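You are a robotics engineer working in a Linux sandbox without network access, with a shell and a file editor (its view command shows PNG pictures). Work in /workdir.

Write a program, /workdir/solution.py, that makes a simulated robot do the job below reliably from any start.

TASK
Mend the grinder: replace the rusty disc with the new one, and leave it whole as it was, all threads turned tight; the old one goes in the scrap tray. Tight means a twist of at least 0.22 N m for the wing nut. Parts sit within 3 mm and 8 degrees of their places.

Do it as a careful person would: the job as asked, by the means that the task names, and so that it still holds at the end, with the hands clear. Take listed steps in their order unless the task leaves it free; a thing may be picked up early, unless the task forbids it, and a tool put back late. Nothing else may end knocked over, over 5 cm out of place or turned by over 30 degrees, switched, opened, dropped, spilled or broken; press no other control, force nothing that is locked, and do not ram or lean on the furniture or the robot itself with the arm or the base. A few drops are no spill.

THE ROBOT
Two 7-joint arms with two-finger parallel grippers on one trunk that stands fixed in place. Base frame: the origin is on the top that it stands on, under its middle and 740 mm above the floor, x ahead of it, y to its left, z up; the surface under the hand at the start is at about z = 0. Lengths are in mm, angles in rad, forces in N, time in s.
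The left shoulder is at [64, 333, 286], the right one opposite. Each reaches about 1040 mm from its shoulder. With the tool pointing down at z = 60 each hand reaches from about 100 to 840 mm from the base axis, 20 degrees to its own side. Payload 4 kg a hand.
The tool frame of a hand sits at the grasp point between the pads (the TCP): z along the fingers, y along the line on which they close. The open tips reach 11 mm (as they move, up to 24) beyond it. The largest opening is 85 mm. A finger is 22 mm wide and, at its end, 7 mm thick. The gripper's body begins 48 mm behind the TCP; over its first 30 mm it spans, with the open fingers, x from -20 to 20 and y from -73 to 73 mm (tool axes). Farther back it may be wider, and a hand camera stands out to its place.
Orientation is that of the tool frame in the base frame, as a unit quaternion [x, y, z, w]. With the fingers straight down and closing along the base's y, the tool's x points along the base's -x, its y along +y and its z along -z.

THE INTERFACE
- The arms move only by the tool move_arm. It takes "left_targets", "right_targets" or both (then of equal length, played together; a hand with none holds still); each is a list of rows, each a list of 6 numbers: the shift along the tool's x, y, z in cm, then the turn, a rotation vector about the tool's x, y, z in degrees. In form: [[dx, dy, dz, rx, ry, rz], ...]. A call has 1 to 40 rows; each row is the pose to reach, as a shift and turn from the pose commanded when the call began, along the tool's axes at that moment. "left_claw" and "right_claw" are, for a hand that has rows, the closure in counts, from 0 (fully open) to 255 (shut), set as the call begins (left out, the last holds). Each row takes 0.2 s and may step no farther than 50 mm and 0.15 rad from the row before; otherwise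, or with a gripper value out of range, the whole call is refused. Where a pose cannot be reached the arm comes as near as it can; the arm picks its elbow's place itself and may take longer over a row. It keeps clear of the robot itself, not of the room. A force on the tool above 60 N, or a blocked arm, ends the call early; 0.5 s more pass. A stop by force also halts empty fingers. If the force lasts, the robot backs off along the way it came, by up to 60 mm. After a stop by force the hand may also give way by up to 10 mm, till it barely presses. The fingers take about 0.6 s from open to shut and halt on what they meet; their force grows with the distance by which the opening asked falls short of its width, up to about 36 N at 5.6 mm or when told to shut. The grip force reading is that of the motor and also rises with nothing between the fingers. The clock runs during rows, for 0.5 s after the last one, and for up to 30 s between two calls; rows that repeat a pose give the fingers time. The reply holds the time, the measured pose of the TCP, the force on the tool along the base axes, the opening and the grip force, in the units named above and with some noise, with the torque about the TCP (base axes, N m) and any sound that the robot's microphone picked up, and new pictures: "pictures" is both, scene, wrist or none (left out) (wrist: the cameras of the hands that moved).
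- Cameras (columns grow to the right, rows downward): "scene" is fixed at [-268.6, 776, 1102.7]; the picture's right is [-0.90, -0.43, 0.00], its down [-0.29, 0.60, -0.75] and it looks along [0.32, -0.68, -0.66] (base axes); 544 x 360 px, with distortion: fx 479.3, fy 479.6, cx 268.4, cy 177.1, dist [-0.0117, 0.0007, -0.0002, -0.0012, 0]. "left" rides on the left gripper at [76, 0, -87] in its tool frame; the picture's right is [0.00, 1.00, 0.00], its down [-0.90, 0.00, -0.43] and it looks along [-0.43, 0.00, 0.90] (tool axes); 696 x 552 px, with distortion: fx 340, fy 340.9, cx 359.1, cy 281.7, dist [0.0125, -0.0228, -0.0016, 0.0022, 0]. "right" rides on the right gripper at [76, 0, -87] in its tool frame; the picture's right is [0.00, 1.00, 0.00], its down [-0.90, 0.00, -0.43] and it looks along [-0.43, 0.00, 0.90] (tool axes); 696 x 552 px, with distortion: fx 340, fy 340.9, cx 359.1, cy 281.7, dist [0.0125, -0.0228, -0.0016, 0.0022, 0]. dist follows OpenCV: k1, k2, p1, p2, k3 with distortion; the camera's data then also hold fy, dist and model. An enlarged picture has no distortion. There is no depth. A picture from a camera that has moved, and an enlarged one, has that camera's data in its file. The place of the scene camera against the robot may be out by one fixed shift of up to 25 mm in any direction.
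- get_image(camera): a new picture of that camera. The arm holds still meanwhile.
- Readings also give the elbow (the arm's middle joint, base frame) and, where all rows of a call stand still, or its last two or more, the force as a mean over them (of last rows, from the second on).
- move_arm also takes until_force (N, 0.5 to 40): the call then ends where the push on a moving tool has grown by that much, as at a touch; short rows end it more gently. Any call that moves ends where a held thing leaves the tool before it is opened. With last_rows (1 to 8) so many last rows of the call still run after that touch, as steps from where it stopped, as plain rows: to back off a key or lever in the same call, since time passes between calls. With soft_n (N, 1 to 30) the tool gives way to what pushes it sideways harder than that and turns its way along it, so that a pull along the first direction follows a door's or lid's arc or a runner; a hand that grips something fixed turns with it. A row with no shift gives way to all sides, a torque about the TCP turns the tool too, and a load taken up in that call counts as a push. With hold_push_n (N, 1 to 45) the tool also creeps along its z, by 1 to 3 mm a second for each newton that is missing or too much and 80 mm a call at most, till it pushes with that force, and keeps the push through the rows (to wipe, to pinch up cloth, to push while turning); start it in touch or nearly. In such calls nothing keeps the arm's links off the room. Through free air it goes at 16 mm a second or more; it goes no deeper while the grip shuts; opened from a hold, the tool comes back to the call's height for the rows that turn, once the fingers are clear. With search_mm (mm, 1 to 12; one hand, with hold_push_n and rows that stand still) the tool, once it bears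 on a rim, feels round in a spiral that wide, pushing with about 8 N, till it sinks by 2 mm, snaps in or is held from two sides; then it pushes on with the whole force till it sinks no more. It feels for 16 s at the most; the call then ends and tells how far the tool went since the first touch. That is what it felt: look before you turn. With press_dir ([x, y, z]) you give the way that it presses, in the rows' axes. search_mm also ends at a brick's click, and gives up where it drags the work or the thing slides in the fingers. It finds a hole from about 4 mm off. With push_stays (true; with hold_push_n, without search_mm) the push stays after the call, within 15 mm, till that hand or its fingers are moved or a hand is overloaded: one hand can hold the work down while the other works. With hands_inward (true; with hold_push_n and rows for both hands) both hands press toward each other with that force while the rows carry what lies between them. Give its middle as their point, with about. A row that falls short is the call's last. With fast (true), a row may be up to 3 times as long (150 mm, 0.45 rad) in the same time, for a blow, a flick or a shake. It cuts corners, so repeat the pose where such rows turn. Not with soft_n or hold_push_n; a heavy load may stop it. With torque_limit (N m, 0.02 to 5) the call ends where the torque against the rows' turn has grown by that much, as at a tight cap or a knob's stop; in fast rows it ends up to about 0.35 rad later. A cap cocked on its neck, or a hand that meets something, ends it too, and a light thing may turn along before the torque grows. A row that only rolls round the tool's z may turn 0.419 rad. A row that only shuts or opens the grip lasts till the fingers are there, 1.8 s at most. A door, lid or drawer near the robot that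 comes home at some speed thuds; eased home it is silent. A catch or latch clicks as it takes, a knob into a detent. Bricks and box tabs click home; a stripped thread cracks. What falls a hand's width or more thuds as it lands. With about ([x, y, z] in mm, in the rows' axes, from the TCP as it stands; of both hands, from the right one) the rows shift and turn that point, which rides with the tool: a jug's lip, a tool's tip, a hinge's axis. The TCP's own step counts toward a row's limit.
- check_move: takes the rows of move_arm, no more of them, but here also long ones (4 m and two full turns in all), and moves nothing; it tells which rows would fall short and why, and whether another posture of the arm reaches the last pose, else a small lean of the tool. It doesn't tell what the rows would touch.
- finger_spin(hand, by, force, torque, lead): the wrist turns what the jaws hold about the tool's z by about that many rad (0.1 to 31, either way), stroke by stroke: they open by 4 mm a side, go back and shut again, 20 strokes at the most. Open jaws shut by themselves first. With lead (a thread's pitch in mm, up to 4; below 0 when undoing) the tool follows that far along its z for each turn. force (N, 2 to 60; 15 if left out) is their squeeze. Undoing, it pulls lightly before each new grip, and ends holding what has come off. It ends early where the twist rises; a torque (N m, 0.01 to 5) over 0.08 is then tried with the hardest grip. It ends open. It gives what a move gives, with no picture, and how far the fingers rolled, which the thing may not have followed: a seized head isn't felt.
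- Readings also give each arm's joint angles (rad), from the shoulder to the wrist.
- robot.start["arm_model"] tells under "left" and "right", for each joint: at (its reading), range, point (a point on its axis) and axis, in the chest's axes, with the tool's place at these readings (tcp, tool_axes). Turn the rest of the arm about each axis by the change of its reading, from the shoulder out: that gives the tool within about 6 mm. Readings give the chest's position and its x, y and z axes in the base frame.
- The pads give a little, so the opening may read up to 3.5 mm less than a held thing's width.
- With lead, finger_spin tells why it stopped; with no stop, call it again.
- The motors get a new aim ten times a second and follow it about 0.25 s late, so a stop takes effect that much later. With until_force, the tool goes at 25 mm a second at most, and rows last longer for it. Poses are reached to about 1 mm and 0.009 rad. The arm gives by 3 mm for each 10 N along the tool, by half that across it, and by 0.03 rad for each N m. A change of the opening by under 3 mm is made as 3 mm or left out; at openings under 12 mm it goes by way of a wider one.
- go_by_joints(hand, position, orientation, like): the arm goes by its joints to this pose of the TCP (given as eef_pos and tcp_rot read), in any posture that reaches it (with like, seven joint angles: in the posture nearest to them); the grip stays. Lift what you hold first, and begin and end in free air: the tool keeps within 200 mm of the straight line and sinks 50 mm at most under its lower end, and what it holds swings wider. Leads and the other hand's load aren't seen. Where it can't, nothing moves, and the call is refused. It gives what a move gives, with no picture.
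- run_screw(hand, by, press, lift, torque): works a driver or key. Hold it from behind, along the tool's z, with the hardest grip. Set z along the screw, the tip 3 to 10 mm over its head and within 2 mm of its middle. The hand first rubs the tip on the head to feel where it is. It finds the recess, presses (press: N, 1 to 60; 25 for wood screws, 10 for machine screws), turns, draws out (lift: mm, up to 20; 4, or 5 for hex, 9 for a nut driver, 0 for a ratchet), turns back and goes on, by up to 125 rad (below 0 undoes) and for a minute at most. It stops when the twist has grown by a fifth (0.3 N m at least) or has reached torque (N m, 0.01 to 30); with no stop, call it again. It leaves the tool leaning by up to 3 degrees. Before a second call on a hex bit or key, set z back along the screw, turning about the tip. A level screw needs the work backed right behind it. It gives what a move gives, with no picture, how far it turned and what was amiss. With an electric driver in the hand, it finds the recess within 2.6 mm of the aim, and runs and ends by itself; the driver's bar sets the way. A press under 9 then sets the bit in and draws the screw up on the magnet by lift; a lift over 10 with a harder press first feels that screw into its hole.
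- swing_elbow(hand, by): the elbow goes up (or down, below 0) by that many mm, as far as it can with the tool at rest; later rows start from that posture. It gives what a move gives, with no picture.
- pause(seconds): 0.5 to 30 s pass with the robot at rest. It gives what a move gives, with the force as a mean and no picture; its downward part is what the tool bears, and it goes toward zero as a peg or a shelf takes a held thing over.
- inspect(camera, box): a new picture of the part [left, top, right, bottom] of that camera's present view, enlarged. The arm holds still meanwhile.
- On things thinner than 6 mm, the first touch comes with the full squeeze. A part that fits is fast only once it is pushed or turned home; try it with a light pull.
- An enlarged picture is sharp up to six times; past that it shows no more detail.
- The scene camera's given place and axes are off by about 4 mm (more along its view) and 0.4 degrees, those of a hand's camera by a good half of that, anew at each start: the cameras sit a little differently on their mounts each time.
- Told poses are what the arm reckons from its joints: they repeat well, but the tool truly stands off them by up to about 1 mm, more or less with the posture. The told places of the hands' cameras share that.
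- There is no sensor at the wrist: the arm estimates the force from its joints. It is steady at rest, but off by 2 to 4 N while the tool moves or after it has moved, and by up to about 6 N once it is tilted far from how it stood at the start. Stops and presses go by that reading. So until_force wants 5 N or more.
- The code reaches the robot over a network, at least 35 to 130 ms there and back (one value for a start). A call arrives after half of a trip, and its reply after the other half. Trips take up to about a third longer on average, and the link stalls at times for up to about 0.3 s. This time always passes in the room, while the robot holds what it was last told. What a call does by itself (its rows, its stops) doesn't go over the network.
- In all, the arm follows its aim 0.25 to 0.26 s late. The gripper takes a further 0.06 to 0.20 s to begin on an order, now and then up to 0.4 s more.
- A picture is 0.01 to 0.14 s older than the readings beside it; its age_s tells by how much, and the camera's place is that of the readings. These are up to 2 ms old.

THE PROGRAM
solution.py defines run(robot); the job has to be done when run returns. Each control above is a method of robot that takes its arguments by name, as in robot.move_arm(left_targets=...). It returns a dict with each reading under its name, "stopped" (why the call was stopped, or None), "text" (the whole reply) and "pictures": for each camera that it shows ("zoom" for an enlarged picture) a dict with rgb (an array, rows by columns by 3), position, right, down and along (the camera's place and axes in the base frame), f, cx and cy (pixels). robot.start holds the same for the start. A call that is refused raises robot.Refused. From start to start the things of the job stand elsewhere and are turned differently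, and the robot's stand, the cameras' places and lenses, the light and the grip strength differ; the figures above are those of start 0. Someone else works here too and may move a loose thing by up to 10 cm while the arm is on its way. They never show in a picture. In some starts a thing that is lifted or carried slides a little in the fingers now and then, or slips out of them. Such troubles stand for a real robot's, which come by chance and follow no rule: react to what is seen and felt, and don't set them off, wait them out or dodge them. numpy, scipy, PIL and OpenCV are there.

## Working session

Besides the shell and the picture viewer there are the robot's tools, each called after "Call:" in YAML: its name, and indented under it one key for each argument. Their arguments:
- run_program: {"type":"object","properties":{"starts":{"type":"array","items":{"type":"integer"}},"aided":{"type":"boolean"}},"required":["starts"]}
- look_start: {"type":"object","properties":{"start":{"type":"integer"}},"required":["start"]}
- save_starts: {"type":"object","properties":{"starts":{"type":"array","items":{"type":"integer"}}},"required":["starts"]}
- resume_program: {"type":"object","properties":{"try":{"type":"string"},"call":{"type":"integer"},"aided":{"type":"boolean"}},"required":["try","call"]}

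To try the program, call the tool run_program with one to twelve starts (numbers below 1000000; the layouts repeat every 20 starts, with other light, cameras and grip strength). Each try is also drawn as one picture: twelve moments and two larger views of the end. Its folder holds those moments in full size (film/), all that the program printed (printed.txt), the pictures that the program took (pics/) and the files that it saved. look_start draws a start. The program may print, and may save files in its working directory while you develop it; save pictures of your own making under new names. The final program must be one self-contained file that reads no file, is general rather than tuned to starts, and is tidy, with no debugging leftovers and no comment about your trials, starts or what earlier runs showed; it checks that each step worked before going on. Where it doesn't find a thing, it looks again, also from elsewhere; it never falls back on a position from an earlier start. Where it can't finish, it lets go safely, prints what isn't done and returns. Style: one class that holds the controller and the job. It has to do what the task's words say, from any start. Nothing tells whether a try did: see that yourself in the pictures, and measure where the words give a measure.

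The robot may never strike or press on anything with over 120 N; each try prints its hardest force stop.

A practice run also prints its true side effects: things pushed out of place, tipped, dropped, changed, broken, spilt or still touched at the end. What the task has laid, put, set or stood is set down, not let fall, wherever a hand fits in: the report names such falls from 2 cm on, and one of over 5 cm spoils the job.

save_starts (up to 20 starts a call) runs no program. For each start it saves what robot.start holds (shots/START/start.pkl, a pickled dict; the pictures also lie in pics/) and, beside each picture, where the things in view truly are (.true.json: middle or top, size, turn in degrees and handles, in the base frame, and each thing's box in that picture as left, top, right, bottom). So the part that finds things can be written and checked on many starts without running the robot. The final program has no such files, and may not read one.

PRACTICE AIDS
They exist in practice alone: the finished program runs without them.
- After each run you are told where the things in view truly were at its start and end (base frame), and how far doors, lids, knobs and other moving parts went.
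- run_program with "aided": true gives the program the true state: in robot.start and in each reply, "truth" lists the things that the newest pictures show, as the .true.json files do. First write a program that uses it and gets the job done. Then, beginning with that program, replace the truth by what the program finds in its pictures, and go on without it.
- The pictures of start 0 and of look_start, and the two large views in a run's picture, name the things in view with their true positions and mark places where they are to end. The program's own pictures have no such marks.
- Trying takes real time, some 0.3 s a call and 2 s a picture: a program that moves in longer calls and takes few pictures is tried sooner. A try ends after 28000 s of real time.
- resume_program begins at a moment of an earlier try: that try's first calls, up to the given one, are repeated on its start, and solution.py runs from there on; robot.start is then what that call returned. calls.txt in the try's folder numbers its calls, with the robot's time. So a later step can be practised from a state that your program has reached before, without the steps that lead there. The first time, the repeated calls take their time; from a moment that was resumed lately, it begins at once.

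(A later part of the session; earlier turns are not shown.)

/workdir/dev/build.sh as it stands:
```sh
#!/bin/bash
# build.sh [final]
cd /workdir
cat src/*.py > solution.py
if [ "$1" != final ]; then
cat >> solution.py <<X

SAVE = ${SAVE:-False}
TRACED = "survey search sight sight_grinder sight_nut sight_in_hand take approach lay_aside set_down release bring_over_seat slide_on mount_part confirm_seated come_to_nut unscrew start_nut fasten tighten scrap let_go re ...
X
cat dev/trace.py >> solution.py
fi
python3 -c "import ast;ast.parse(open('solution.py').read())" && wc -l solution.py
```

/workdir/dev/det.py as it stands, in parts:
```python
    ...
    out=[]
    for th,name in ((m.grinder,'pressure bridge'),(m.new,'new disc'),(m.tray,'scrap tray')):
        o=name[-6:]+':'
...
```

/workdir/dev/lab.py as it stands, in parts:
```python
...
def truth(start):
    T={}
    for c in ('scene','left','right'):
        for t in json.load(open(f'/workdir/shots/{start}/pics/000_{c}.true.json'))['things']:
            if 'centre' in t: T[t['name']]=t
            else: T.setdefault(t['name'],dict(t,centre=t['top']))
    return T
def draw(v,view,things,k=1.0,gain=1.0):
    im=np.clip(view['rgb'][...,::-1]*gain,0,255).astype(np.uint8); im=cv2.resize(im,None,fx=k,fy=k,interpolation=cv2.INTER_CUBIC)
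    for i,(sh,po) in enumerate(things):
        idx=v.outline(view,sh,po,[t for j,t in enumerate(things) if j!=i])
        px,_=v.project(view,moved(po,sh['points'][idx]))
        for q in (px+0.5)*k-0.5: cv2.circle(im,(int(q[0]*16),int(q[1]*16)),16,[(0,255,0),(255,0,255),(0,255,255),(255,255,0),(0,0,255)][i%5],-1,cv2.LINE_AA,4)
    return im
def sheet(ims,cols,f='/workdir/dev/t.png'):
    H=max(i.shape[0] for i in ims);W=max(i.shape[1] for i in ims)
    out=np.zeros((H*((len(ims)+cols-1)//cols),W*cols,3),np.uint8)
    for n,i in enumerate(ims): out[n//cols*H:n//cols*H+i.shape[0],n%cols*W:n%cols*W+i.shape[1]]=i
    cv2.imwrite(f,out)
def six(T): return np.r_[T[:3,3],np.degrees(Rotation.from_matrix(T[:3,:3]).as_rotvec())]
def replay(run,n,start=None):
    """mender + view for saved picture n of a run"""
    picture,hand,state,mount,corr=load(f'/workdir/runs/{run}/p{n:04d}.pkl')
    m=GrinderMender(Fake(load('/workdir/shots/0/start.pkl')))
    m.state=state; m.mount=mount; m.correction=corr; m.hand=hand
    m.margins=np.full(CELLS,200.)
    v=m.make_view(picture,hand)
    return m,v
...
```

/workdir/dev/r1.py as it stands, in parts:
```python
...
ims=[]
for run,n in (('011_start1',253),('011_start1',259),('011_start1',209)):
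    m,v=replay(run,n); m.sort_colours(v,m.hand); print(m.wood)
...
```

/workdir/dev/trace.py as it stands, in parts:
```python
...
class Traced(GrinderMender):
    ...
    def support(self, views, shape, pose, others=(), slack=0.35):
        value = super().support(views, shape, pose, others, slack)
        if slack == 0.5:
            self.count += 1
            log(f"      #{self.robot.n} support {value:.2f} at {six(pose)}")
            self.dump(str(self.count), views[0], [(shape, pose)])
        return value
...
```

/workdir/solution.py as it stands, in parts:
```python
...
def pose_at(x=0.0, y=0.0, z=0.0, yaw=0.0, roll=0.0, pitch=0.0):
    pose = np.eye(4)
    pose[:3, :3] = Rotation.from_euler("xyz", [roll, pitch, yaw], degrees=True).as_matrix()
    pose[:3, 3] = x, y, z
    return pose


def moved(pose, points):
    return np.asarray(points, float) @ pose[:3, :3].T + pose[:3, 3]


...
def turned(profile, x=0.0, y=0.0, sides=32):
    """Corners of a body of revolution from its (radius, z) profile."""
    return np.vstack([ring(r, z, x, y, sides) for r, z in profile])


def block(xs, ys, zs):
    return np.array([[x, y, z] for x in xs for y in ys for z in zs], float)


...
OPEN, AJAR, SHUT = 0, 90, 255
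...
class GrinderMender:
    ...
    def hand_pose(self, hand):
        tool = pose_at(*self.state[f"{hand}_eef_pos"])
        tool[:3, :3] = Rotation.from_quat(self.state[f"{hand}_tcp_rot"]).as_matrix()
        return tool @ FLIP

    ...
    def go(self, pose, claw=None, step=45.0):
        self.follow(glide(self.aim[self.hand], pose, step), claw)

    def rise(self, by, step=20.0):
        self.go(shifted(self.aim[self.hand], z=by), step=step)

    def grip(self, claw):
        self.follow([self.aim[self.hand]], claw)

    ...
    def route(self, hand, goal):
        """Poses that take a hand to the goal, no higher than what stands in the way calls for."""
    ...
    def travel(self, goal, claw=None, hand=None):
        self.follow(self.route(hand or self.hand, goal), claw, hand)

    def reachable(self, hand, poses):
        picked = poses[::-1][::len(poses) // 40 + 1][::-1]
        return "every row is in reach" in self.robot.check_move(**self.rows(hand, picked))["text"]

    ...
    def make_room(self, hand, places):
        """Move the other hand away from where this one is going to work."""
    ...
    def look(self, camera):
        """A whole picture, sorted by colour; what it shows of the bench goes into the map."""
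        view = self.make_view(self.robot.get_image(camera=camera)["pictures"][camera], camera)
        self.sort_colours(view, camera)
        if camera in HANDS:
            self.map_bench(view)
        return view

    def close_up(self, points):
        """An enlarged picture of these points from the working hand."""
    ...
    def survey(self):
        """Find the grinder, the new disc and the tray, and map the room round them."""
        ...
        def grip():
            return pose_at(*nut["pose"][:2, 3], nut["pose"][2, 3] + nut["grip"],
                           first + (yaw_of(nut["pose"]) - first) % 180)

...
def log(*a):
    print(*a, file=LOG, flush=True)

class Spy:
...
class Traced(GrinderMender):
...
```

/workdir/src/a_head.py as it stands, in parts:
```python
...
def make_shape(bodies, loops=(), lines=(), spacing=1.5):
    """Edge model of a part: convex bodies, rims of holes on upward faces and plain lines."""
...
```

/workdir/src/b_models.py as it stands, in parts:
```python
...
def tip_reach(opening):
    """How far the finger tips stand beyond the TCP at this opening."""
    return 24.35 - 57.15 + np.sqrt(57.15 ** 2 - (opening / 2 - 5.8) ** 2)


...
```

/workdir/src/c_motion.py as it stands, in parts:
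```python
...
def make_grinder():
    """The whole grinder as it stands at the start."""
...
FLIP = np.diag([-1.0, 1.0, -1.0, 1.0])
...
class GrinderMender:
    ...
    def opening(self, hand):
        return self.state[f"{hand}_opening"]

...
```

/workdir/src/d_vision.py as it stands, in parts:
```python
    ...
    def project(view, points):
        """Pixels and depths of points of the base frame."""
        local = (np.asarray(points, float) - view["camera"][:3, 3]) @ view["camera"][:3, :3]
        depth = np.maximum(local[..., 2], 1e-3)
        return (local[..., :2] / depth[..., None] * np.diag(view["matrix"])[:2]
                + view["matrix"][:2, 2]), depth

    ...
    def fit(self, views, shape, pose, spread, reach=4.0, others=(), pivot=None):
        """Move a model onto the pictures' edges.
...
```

```bash
cd /workdir
cd dev && cat > t1.py <<'E'
from lab import *
ims=[]
for run,n in (('011_start10',3),('011_start10',4),('011_start10',7),('011_start10',10),('011_start10',13),('011_start10',16),('011_start1',3),('011_start1',4),('011_start3',3),('011_start3',4),('011_start8',3),('011_start8',4)):
    try: m,v=replay(run,n)
    except Exception as e: print(e); continue
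    G={'011_start10':(361,-134)}.get(run)
    if G is None:
        t=truth(int(run.split('start')[1]))['pressure bridge']; G=t['centre'][:2]
    c=m.project(v,np.array([[*G,60]]))[0][0]
    x,y=int(c[0]),int(c[1])
    im=np.clip(v['rgb'][...,::-1]*1.5,0,255).astype(np.uint8)
    im=cv2.copyMakeBorder(im,400,400,400,400,cv2.BORDER_CONSTANT)
    if -200<x<900 and -200<y<700: ims.append(cv2.resize(im[y+400-100:y+400+100,x+400-100:x+400+100],None,fx=2,fy=2,interpolation=cv2.INTER_CUBIC))
sheet(ims,4)
E
python3 t1.py
```

```text
(no output)
```

View /workdir/dev/t.png

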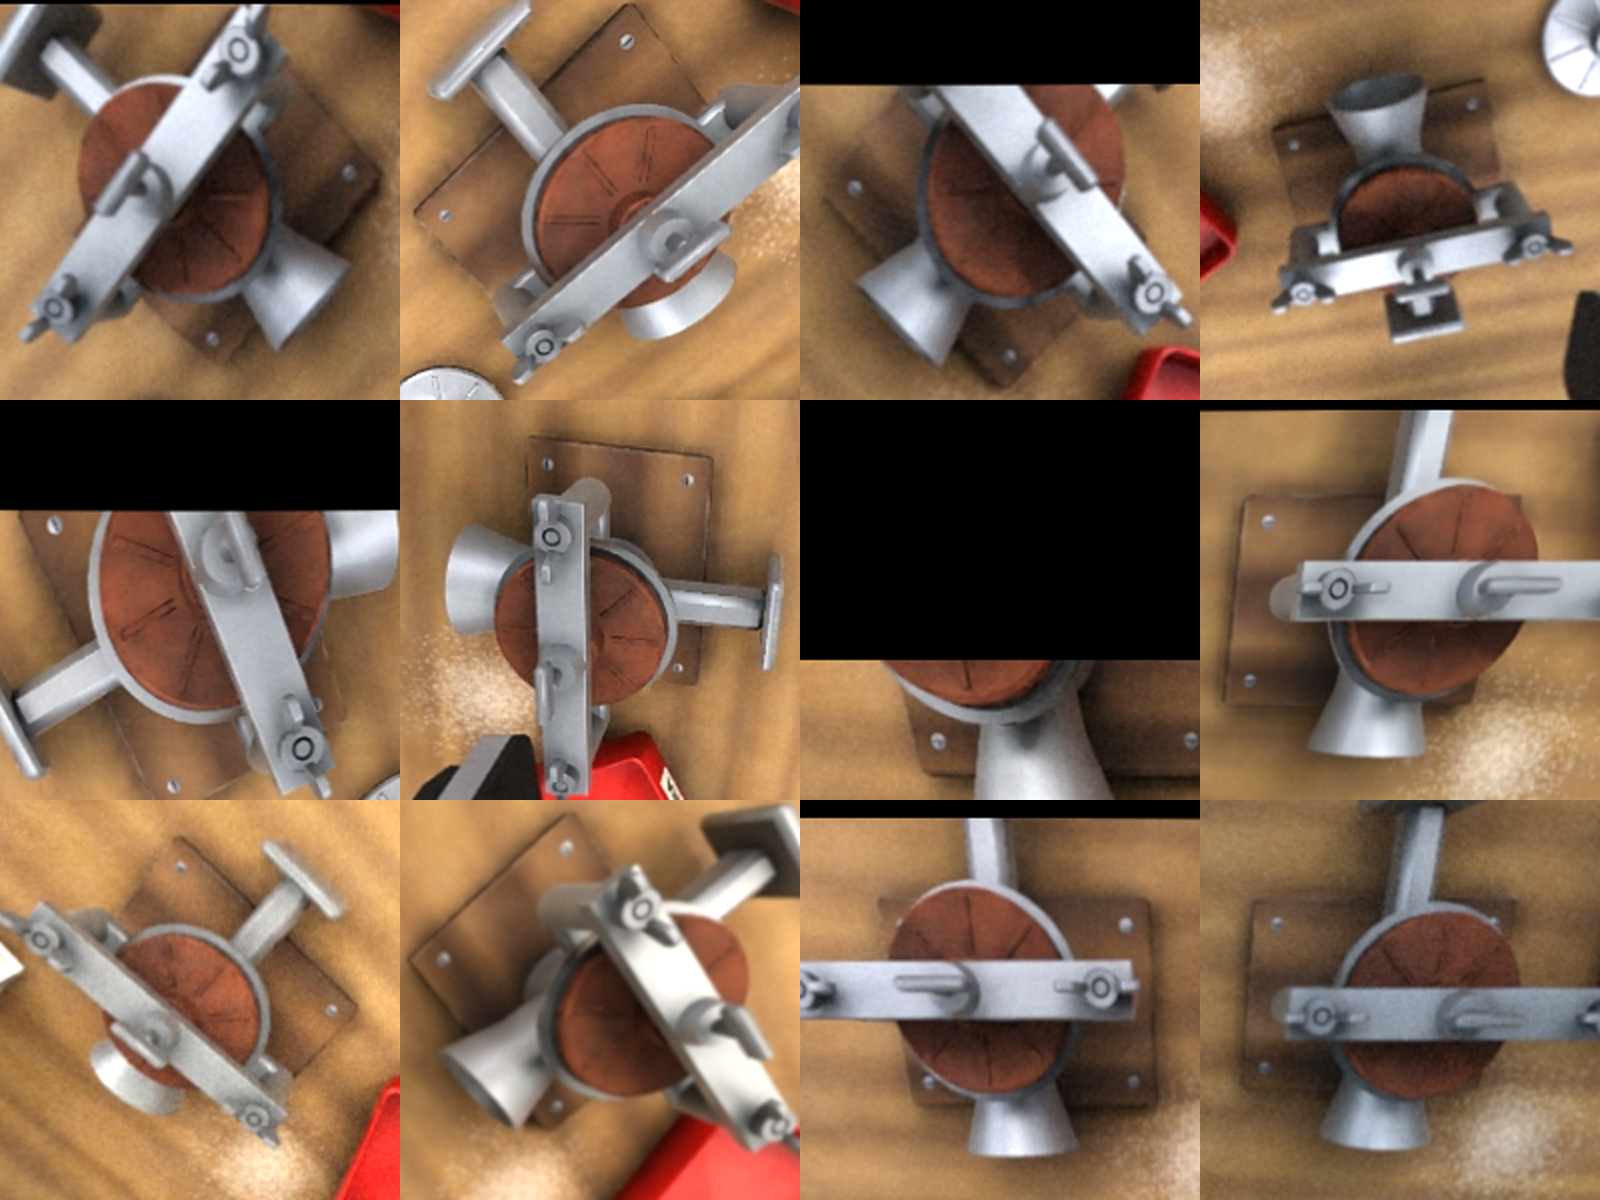

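```bash
cd /workdir && SAVE=True dev/build.sh && cat >> solution.py <<'E'

def run(robot):
    m = Traced(Spy(robot))
    m.survey()
    G = m.grinder["pose"]
    for az in (-90, -135, 180, 135, 90, 45, -45):
        for hand in ("right", "left"):
            p = G[:2, 3] + 200 * np.array([np.cos(np.radians(az)), np.sin(np.radians(az))])
            pose = pose_at(*p, 170, az + 180)
            tilt = pose @ pose_at(pitch=-20)
            m.make_room(hand, [p])
            if m.reachable(hand, m.route(hand, pose) + [tilt]):
                m.hand = hand
                m.travel(pose, OPEN); m.go(tilt)
                m.look(hand)
                m.close_up(moved(G, turned([(135, 0), (100, 170)])))
                log("PIC", m.robot.n, az, hand)
                m.go(pose); m.rise(150)
                break
    m.hand = "right"; m.travel(pose_at(330, -330, 400, 180))
    m.hand = "left"; m.travel(pose_at(330, 50, 480, -90))
    m.go(pose_at(330, -50, 480, -90) @ pose_at(pitch=-60))
    for yaw, claw in ((180, 0), (180, 90), (180, 255), (90, 255), (90, 90), (90, 0)):
        m.hand = "right"; m.go(pose_at(330, -330, 400, yaw), claw); m.grip(claw)
        m.hand = "left"
        m.close_up(moved(m.hand_pose("right"), block((-130, 130), (-130, 130), (-30, 260))))
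        log("HAND", m.robot.n, yaw, claw)
E
```

```text
1436 solution.py
```

Call:
run_program:
  starts: [10]
  aided: true

```text
start 10: the program ran to its end; ended at 85 s after 80 calls; force stops 0; side effects: none; picture: runs/013_start10/film.png
truly, at the start (base frame, mm): new disc middle [536.0, -207.0, 14.0], turned 148.0 degrees; pressure bridge middle [361.0, -134.0, 153.0], turned -45.0 degrees; wing nut middle [310.0, -83.0, 152.0], turned -45.0 degrees; wing nut middle [412.0, -185.0, 152.0], turned -45.0 degrees; rusty disc middle [361.0, -134.0, 114.0], turned -45.0 degrees; scrap tray top [194.0, 39.0, 4.0], turned -18.0 degrees; leaflet middle [738.0, -102.0, 133.0], turned -41.0 degrees
truly, at the end (base frame, mm): new disc middle [536.0, -207.0, 14.0], turned 148.0 degrees; pressure bridge middle [361.0, -134.0, 153.0], turned -45.0 degrees; wing nut middle [310.0, -83.0, 152.0], turned -45.0 degrees; wing nut middle [412.0, -185.0, 152.0], turned -45.0 degrees; rusty disc middle [361.0, -134.0, 114.0], turned -45.0 degrees; scrap tray top [194.0, 39.0, 4.0], turned -18.0 degrees
```

```bash
cd /workdir/dev && grep -h "PIC\|HAND" ../runs/013_start10/log.txt && cat > t1.py <<'E'
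from lab import *
L=open('../runs/013_start10/log.txt').read().split('\n')
ims=[]
for l in L:
    if l.startswith('PIC'):
        m,v=replay('013_start10',int(l.split()[1]))
        ims.append(cv2.resize(draw(m,v,[],gain=1.3),(696,552)))
sheet(ims[:6],3)
ims=[]
for l in L:
    if l.startswith('HAND'):
        m,v=replay('013_start10',int(l.split()[1]))
        ims.append(cv2.resize(draw(m,v,[],gain=1.3),(600,476)))
sheet(ims[:6],3,'/workdir/dev/t2.png')
E
python3 t1.py
```

```text
PIC 21 -90 right
PIC 41 90 left
PIC 50 45 right
PIC 57 -45 right
HAND 65 180 0
HAND 68 180 90
HAND 71 180 255
HAND 74 90 255
HAND 77 90 90
HAND 80 90 0
```

View /workdir/dev/t.png

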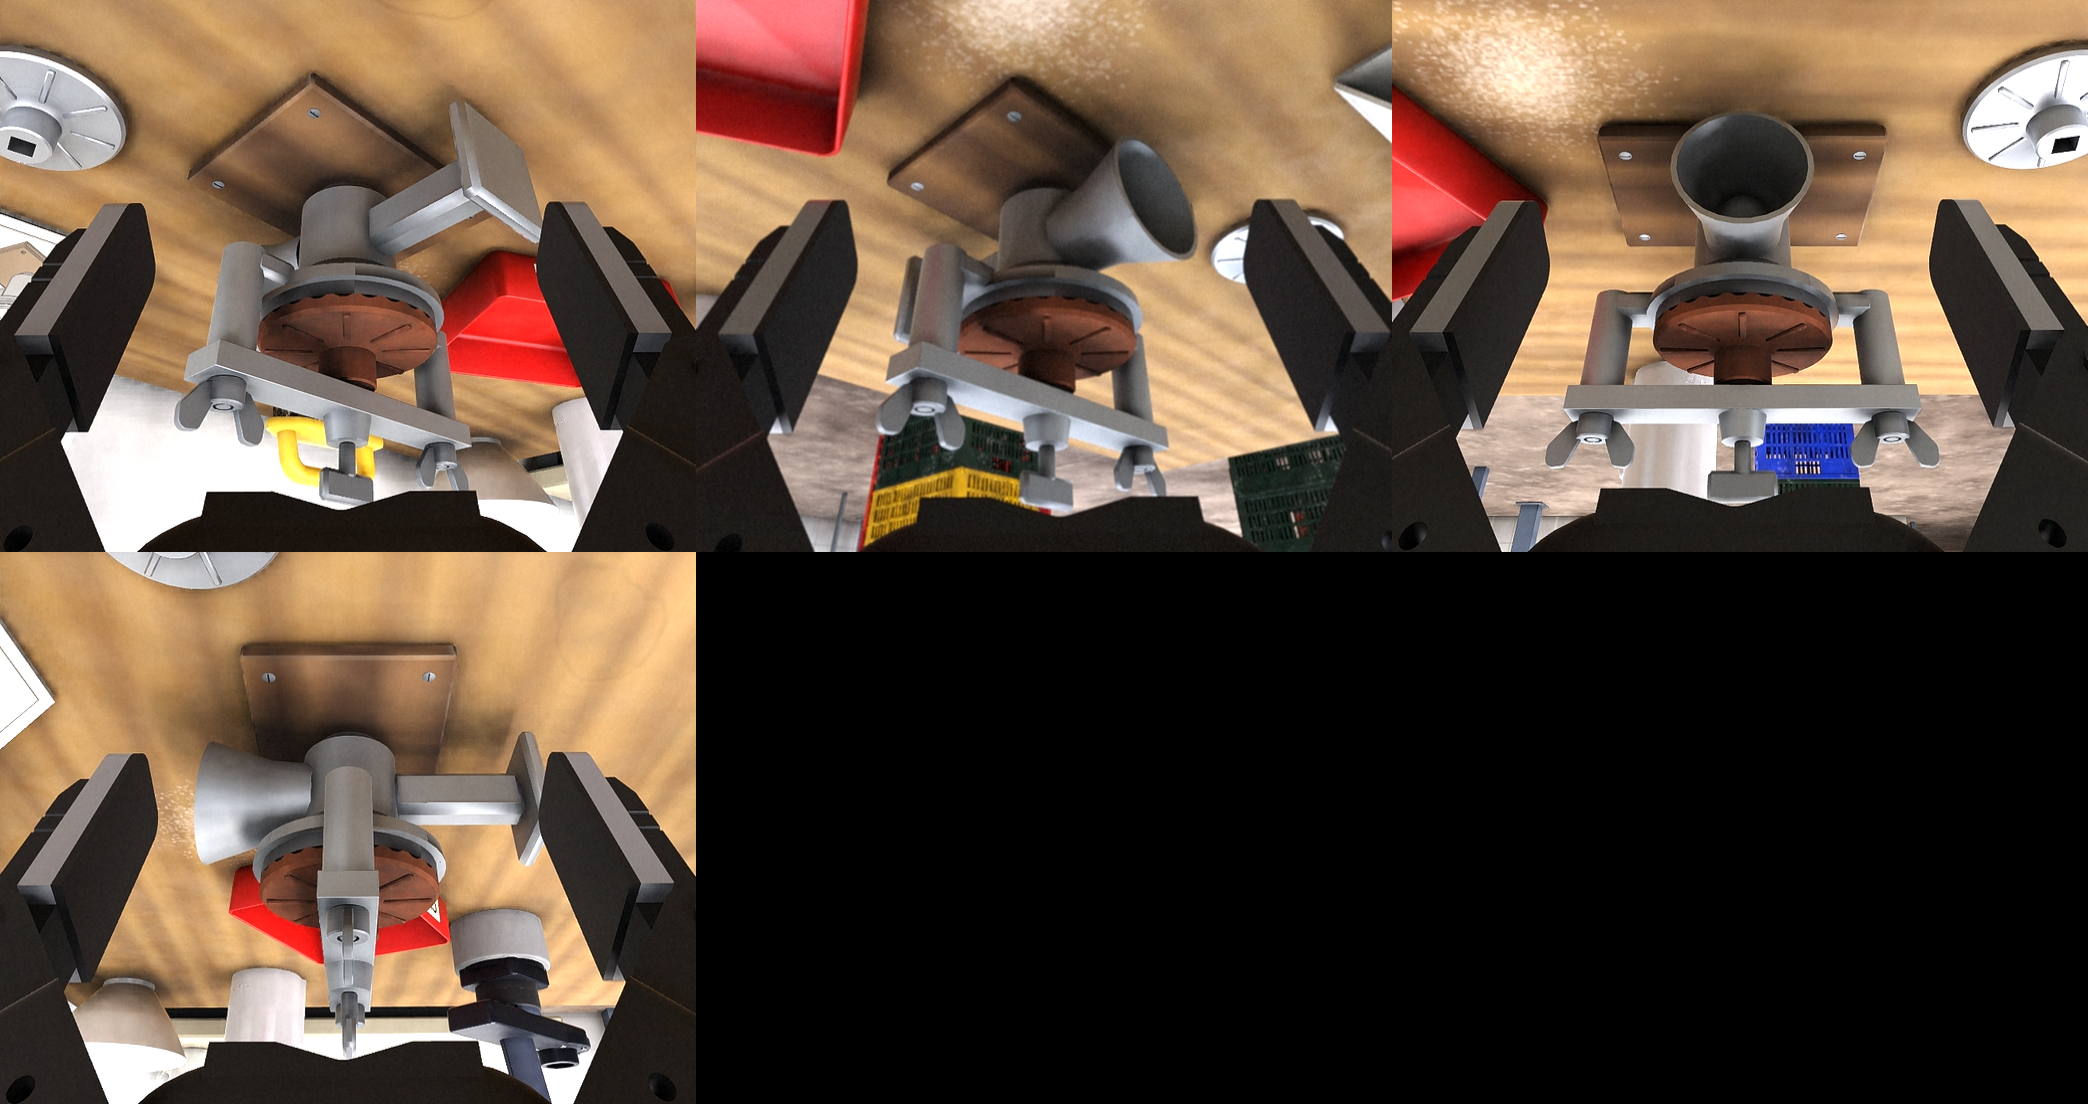

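View /workdir/dev/t2.png

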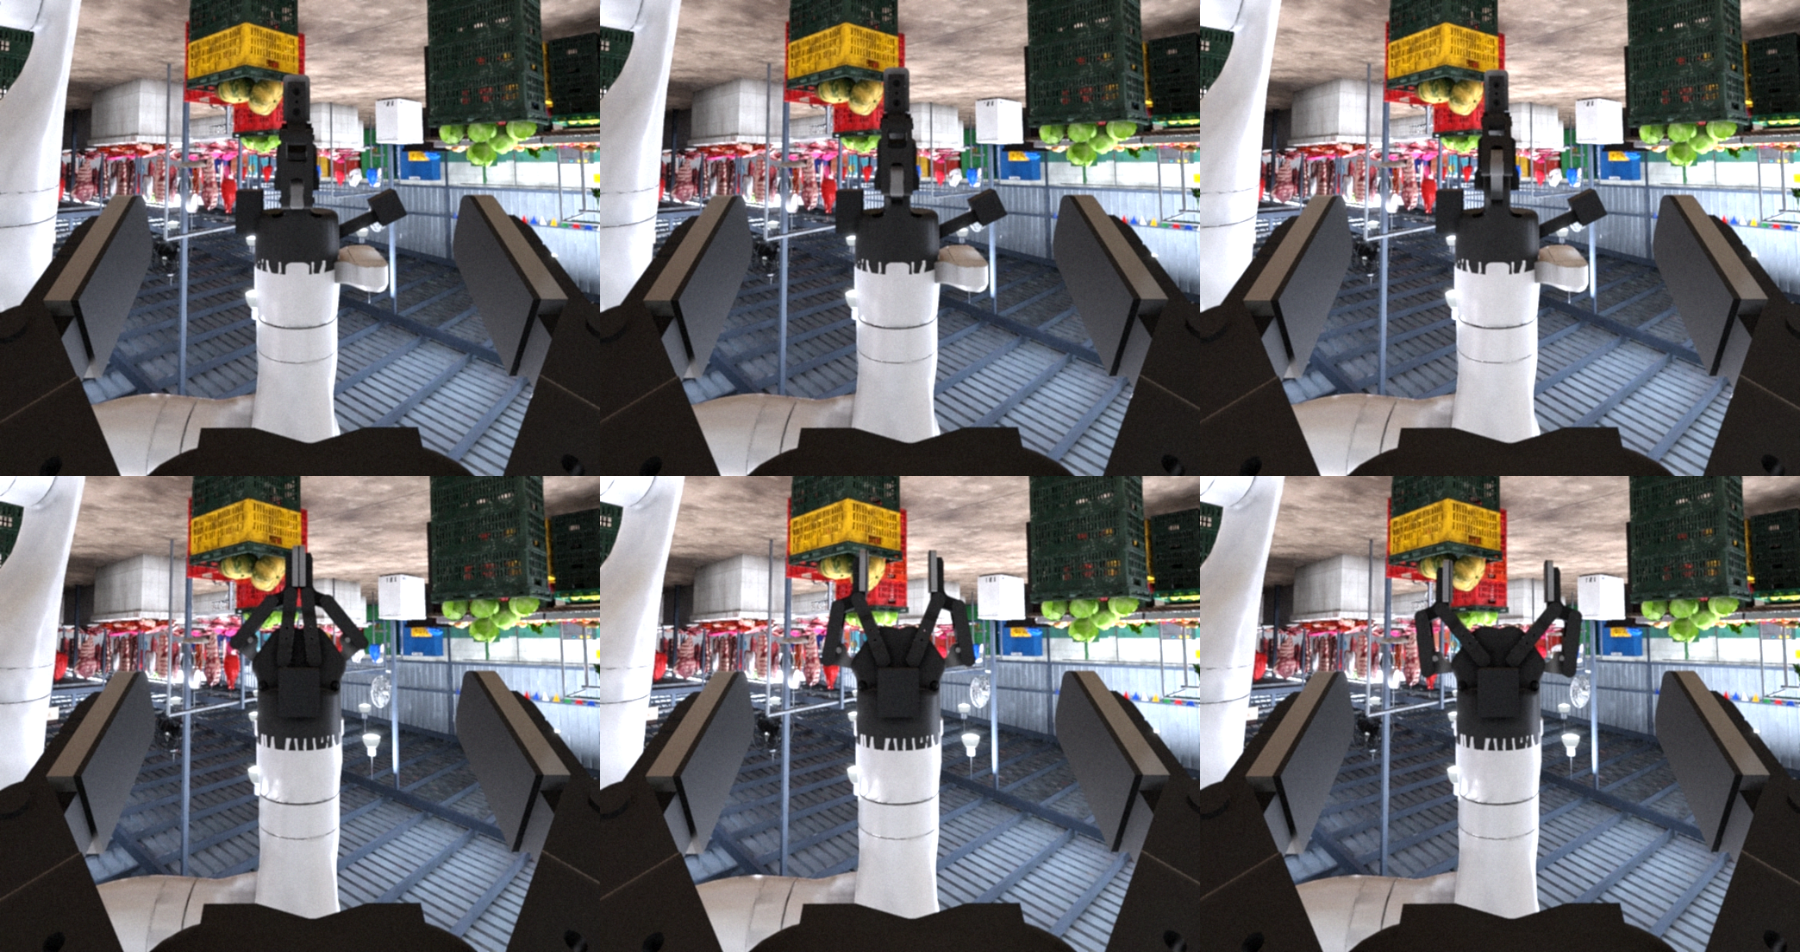

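```bash
cd /workdir/dev && cat > t2.py <<'E'
from lab import *
views=[replay('013_start10',n) for n in (21,41,50,57)]
m=views[0][0]; views=[v for _,v in views]
gr=make_grinder()
poses=[m.fit([v],gr['shape'],pose_at(361,-134,0,-45),(2,2,1,.1,.1,1),4) for v in views]
print([six(p) for p in poses])
def body(P):
    along=pose_at(z=P['fz'],roll=-90)
    return [block((-P['px'],P['px']),(-P['py'],P['py']),(0,P['pz'])),
      turned([(P['cr'],P['cz']),(P['cr'],85)]),
      turned([(53,P['gz']),(53,93)]),
      block((-72,72),(-P['ay'],P['ay']),(P['az0'],P['az1'])),
      moved(along,turned([(P['r0'],25),(P['r1'],P['fy'])])),
      block((-P['lx'],P['lx']),(-25,-P['ly']),(P['lz0'],P['lz1'])),
      block((-P['tx'],P['tx']),(-P['ly'],-P['ty']),(P['tz0'],P['tz1']))]
P=dict(px=75,py=62,pz=10,cr=28,cz=20,gz=85,ay=10,az0=82,az1=92,fz=55,r0=18,r1=36,fy=85,lx=11,ly=105,lz0=42,lz1=68,tx=30,ty=113,tz0=20,tz1=90)
def score(P,slack):
    sh=make_shape(body(P),spacing=3)
    return np.mean([m.support([v],sh,p,[(gr['shape'],p)],slack) for v,p in zip(views,poses)])
if len(sys.argv)>1:
  for slack,steps in ((2.5,(-9,-6,-3,3,6,9)),(1.3,(-4,-2,2,4)),(0.7,(-2,-1,1,2))):
    for k in P:
        best=score(P,slack),P[k]
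        for d in steps:
            s=score({**P,k:P[k]+d},slack)
            if s>best[0]: best=s,P[k]+d
        P[k]=best[1]
    print(slack,best[0],P,flush=True)
sh=make_shape(body(P))
sheet([cv2.resize(draw(m,v,[(sh,p),(gr['shape'],p)],gain=1.3),(696,552))[40:500,130:570] for v,p in zip(views,poses)],4)
E
timeout 550 python3 t2.py fit
```

```text
[array([ 361.94, -135.36,   -0.71,   -0.1 ,   -0.18,  -45.3 ]), array([ 359.17, -134.26,    0.88,    0.05,    0.  ,  -45.47]), array([ 361.15, -133.52,   -0.76,    0.15,   -0.09,  -45.1 ]), array([ 361.98, -134.14,   -1.28,   -0.01,   -0.14,  -45.03])]
2.5 0.9107109576660259 {'px': 84, 'py': 59, 'pz': 10, 'cr': 28, 'cz': 20, 'gz': 94, 'ay': 10, 'az0': 82, 'az1': 83, 'fz': 49, 'r0': 18, 'r1': 36, 'fy': 85, 'lx': 14, 'ly': 105, 'lz0': 42, 'lz1': 59, 'tx': 27, 'ty': 113, 'tz0': 20, 'tz1': 81}
1.3 0.8337633012240482 {'px': 84, 'py': 61, 'pz': 10, 'cr': 28, 'cz': 22, 'gz': 94, 'ay': 10, 'az0': 82, 'az1': 81, 'fz': 49, 'r0': 18, 'r1': 36, 'fy': 83, 'lx': 14, 'ly': 103, 'lz0': 42, 'lz1': 57, 'tx': 27, 'ty': 113, 'tz0': 20, 'tz1': 77}Traceback (most recent call last):
  File "/workdir/dev/t2.py", line 25, in <module>
    s=score({**P,k:P[k]+d},slack)
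  File "/workdir/dev/t2.py", line 18, in score
    sh=make_shape(body(P),spacing=3)
  File "<string>", line 96, in make_shape
  File "scipy/spatial/_qhull.pyx", line 2492, in scipy.spatial._qhull.ConvexHull.__init__
  File "scipy/spatial/_qhull.pyx", line 356, in scipy.spatial._qhull._Qhull.__init__
scipy.spatial._qhull.QhullError: QH6154 Qhull precision error: Initial simplex is flat (facet 1 is coplanar with the interior point)

While executing:  | qhull i Qt
Options selected for Qhull 2020.2.r 2020/08/31:
  run-id 985604318  incidence  Qtriangulate  _pre-merge  _zero-centrum
  _max-width 1.1e+02  Error-roundoff 1.3e-13  _one-merge 9e-13
  _near-inside 4.5e-12  Visible-distance 2.6e-13  U-max-coplanar 2.6e-13
  Width-outside 5.2e-13  _wide-facet 1.5e-12  _maxoutside 1e-12

The input to qhull appears to be less than 3 dimensional, or a
computation has overflowed.

Qhull could not construct a clearly convex simplex from points:
- p8(v4): 3.2e-15    53    93
- p24(v3): -9.7e-15   -53    93
- p0(v2):    53     0    93
- p16(v1):   -53 6.5e-15    93

The center point is coplanar with a facet, or a vertex is coplanar
with a neighboring facet.  The maximum round off error for
computing distances is 1.3e-13.  The center point, facets and distances
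to the center point are as follows:

center point -1.776e-15 1.623e-15       93

facet p24 p0 p16 distance=    0
facet p8 p0 p16 distance=    0
facet p8 p24 p16 distance=    0
facet p8 p24 p0 distance=    0

These points either have a maximum or minimum x-coordinate, or
they maximize the determinant for k coordinates.  Trial points
are first selected from points that maximize a coordinate.

The min and max coordinates for each dimension are:
  0:       -53        53  difference=  106
  1:       -53        53  difference=  106
  2:        93        93  difference=    0

If the input should be full dimensional, you have several options that
may determine an initial simplex:
  - use 'QJ'  to joggle the input and make it full dimensional
  - use 'QbB' to scale the points to the unit cube
  - use 'QR0' to randomly rotate the input for different maximum points
  - use 'Qs'  to search all points for the initial simplex
  - use 'En'  to specify a maximum roundoff error less than 1.3e-13.
  - trace execution with 'T3' to see the determinant for each point.

If the input is lower dimensional:
  - use 'QJ' to joggle the input and make it full dimensional
  - use 'Qbk:0Bk:0' to delete coordinate k from the input.  You should
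    pick the coordinate with the least range.  The hull will have the
    correct topology.
  - determine the flat containing the points, rotate the points
    into a coordinate plane, and delete the other coordinates.
  - add one or more points to make the input full dimensional.
```

View /workdir/dev/t.png

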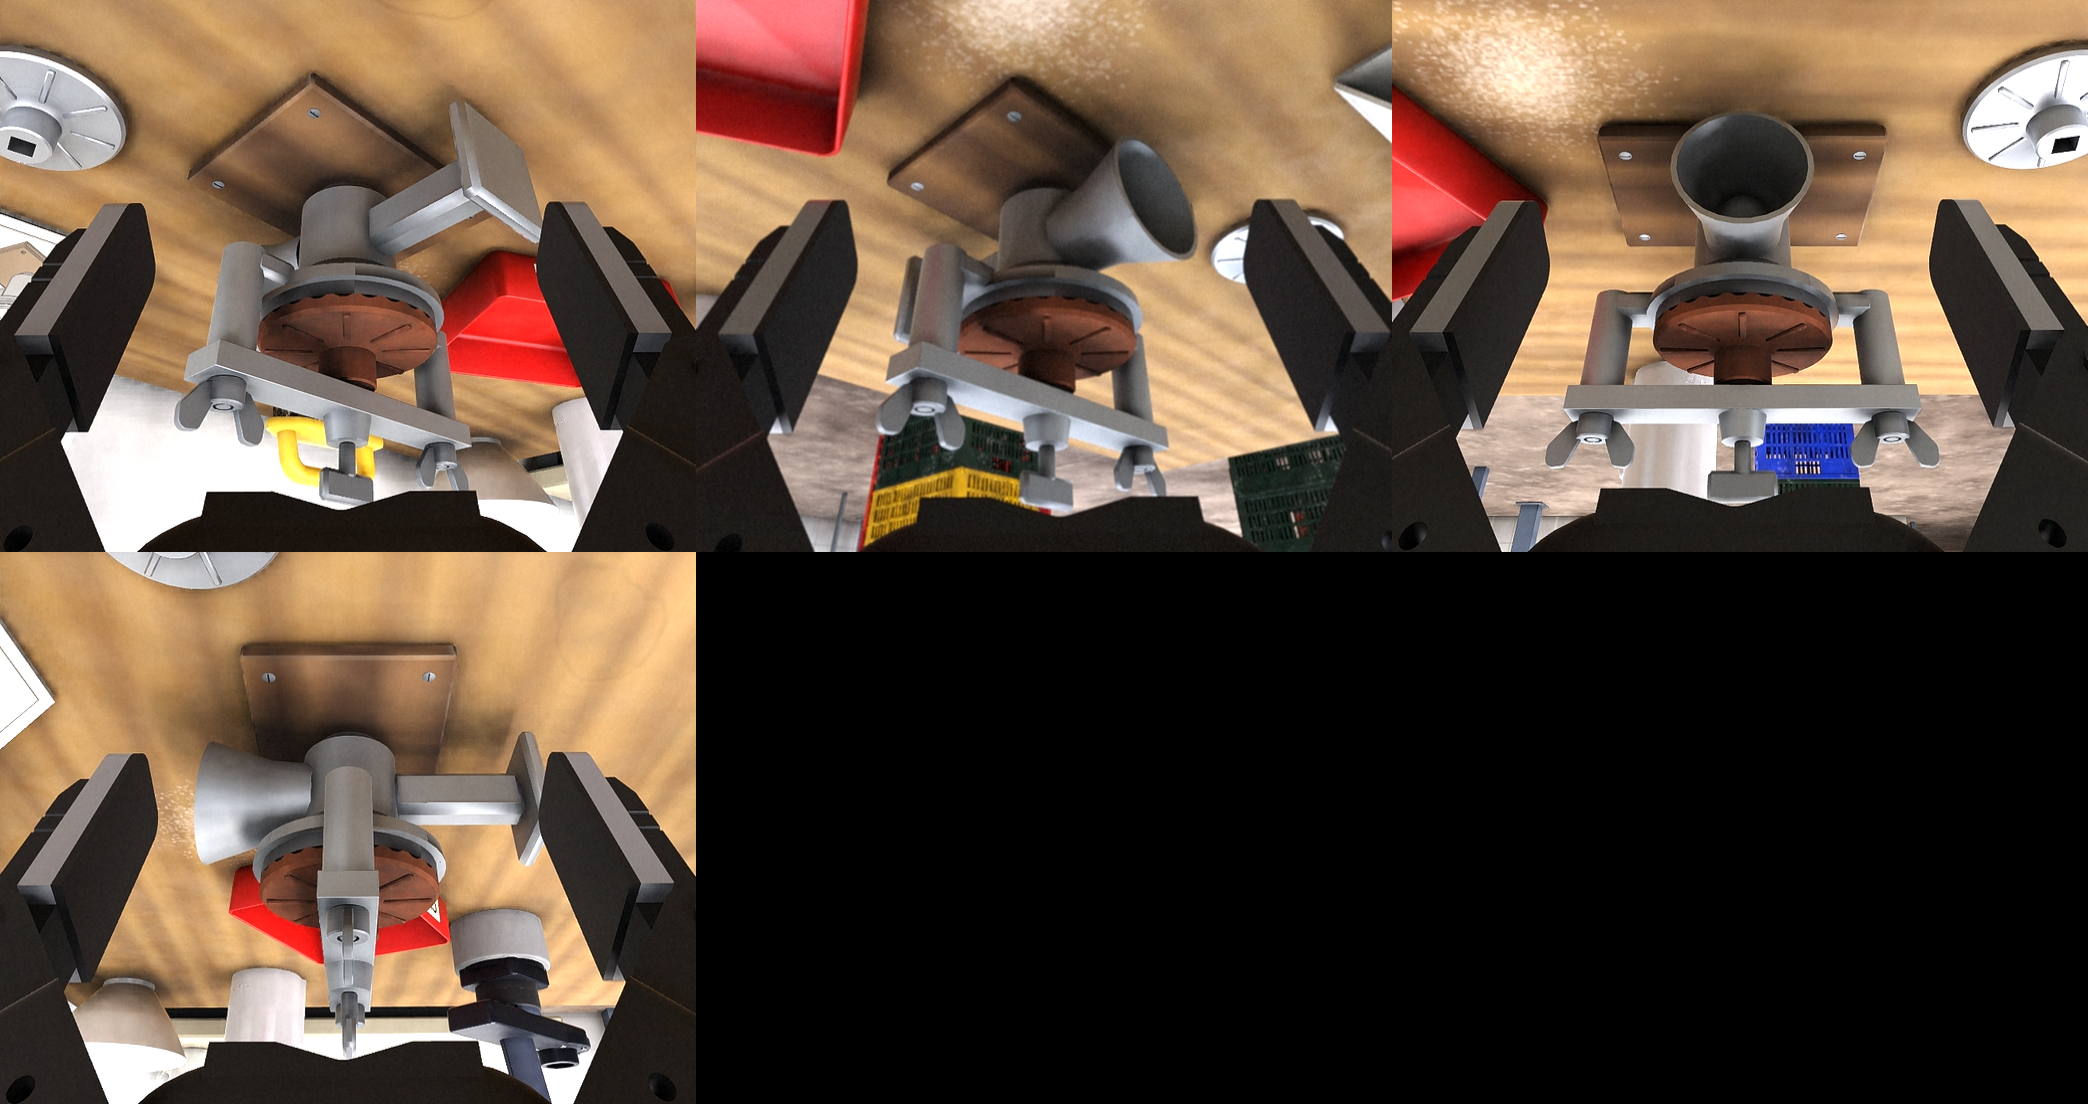

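```bash
cd /workdir/dev && sed -i "s/^P=dict.*/P=dict(px=84,py=61,pz=10,cr=28,cz=10,gz=85,ay=10,az0=81,az1=92,fz=49,r0=18,r1=36,fy=83,lx=14,ly=103,lz0=38,lz1=60,tx=27,ty=113,tz0=20,tz1=79)/" t2.py && python3 t2.py && cat > t3.py <<'E'
from lab import *
def hand_bodies(opening):
    half, tip = opening / 2, tip_reach(opening)
    bodies = [turned([(42,-88),(47,-240)],sides=12), block((-20,20),(-38,38),(-48,-90)), block((-57,-35),(-18,18),(-68,-110)),
       block((70,108),(-17,17),(-75,-112)), block((40,95),(-45,45),(-128,-172))]
    for s in (1, -1):
        pad = block((-11, 11), (s * half, s * (half + 7.5)), (tip - 38, tip))
        back = block((-8, 8), (s * (half + 7), s * (half + 14)), (tip - 38, tip - 12))
        link = np.vstack([block((-14, 14), (s * (half + 2), s * (half + 20)), (tip - 48, tip - 38)),
                          block((-20, 20), (s * 6, s * 45), (-95, -62)),
                          block((-14, 14), (s * (half + 34),), (tip - 55,)),block((-14, 14), (s * (half * 0.4 + 57),), (-88,))])
        bodies += [pad, back, link]
    return bodies
ims=[]
for n in (65,74,77,80):
    m,v=replay('013_start10',n)
    T=m.hand_pose('right')@FLIP
    im=draw(m,v,[(make_shape(hand_bodies(m.opening('right'))),T)],gain=2.0,k=2)
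    ims.append(im[100:800,480:1020])
sheet(ims,4,'/workdir/dev/t2.png')
E
python3 t3.py; python3 -c "
import cv2
a=cv2.imread('t.png');b=cv2.imread('t2.png');b=cv2.resize(b,(a.shape[1],int(b.shape[0]*a.shape[1]/b.shape[1])))
import numpy as np;cv2.imwrite('t.png',np.vstack([a,b]))"
```

```text
[array([ 361.94, -135.36,   -0.71,   -0.1 ,   -0.18,  -45.3 ]), array([ 359.17, -134.26,    0.88,    0.05,    0.  ,  -45.47]), array([ 361.15, -133.52,   -0.76,    0.15,   -0.09,  -45.1 ]), array([ 361.98, -134.14,   -1.28,   -0.01,   -0.14,  -45.03])]
```

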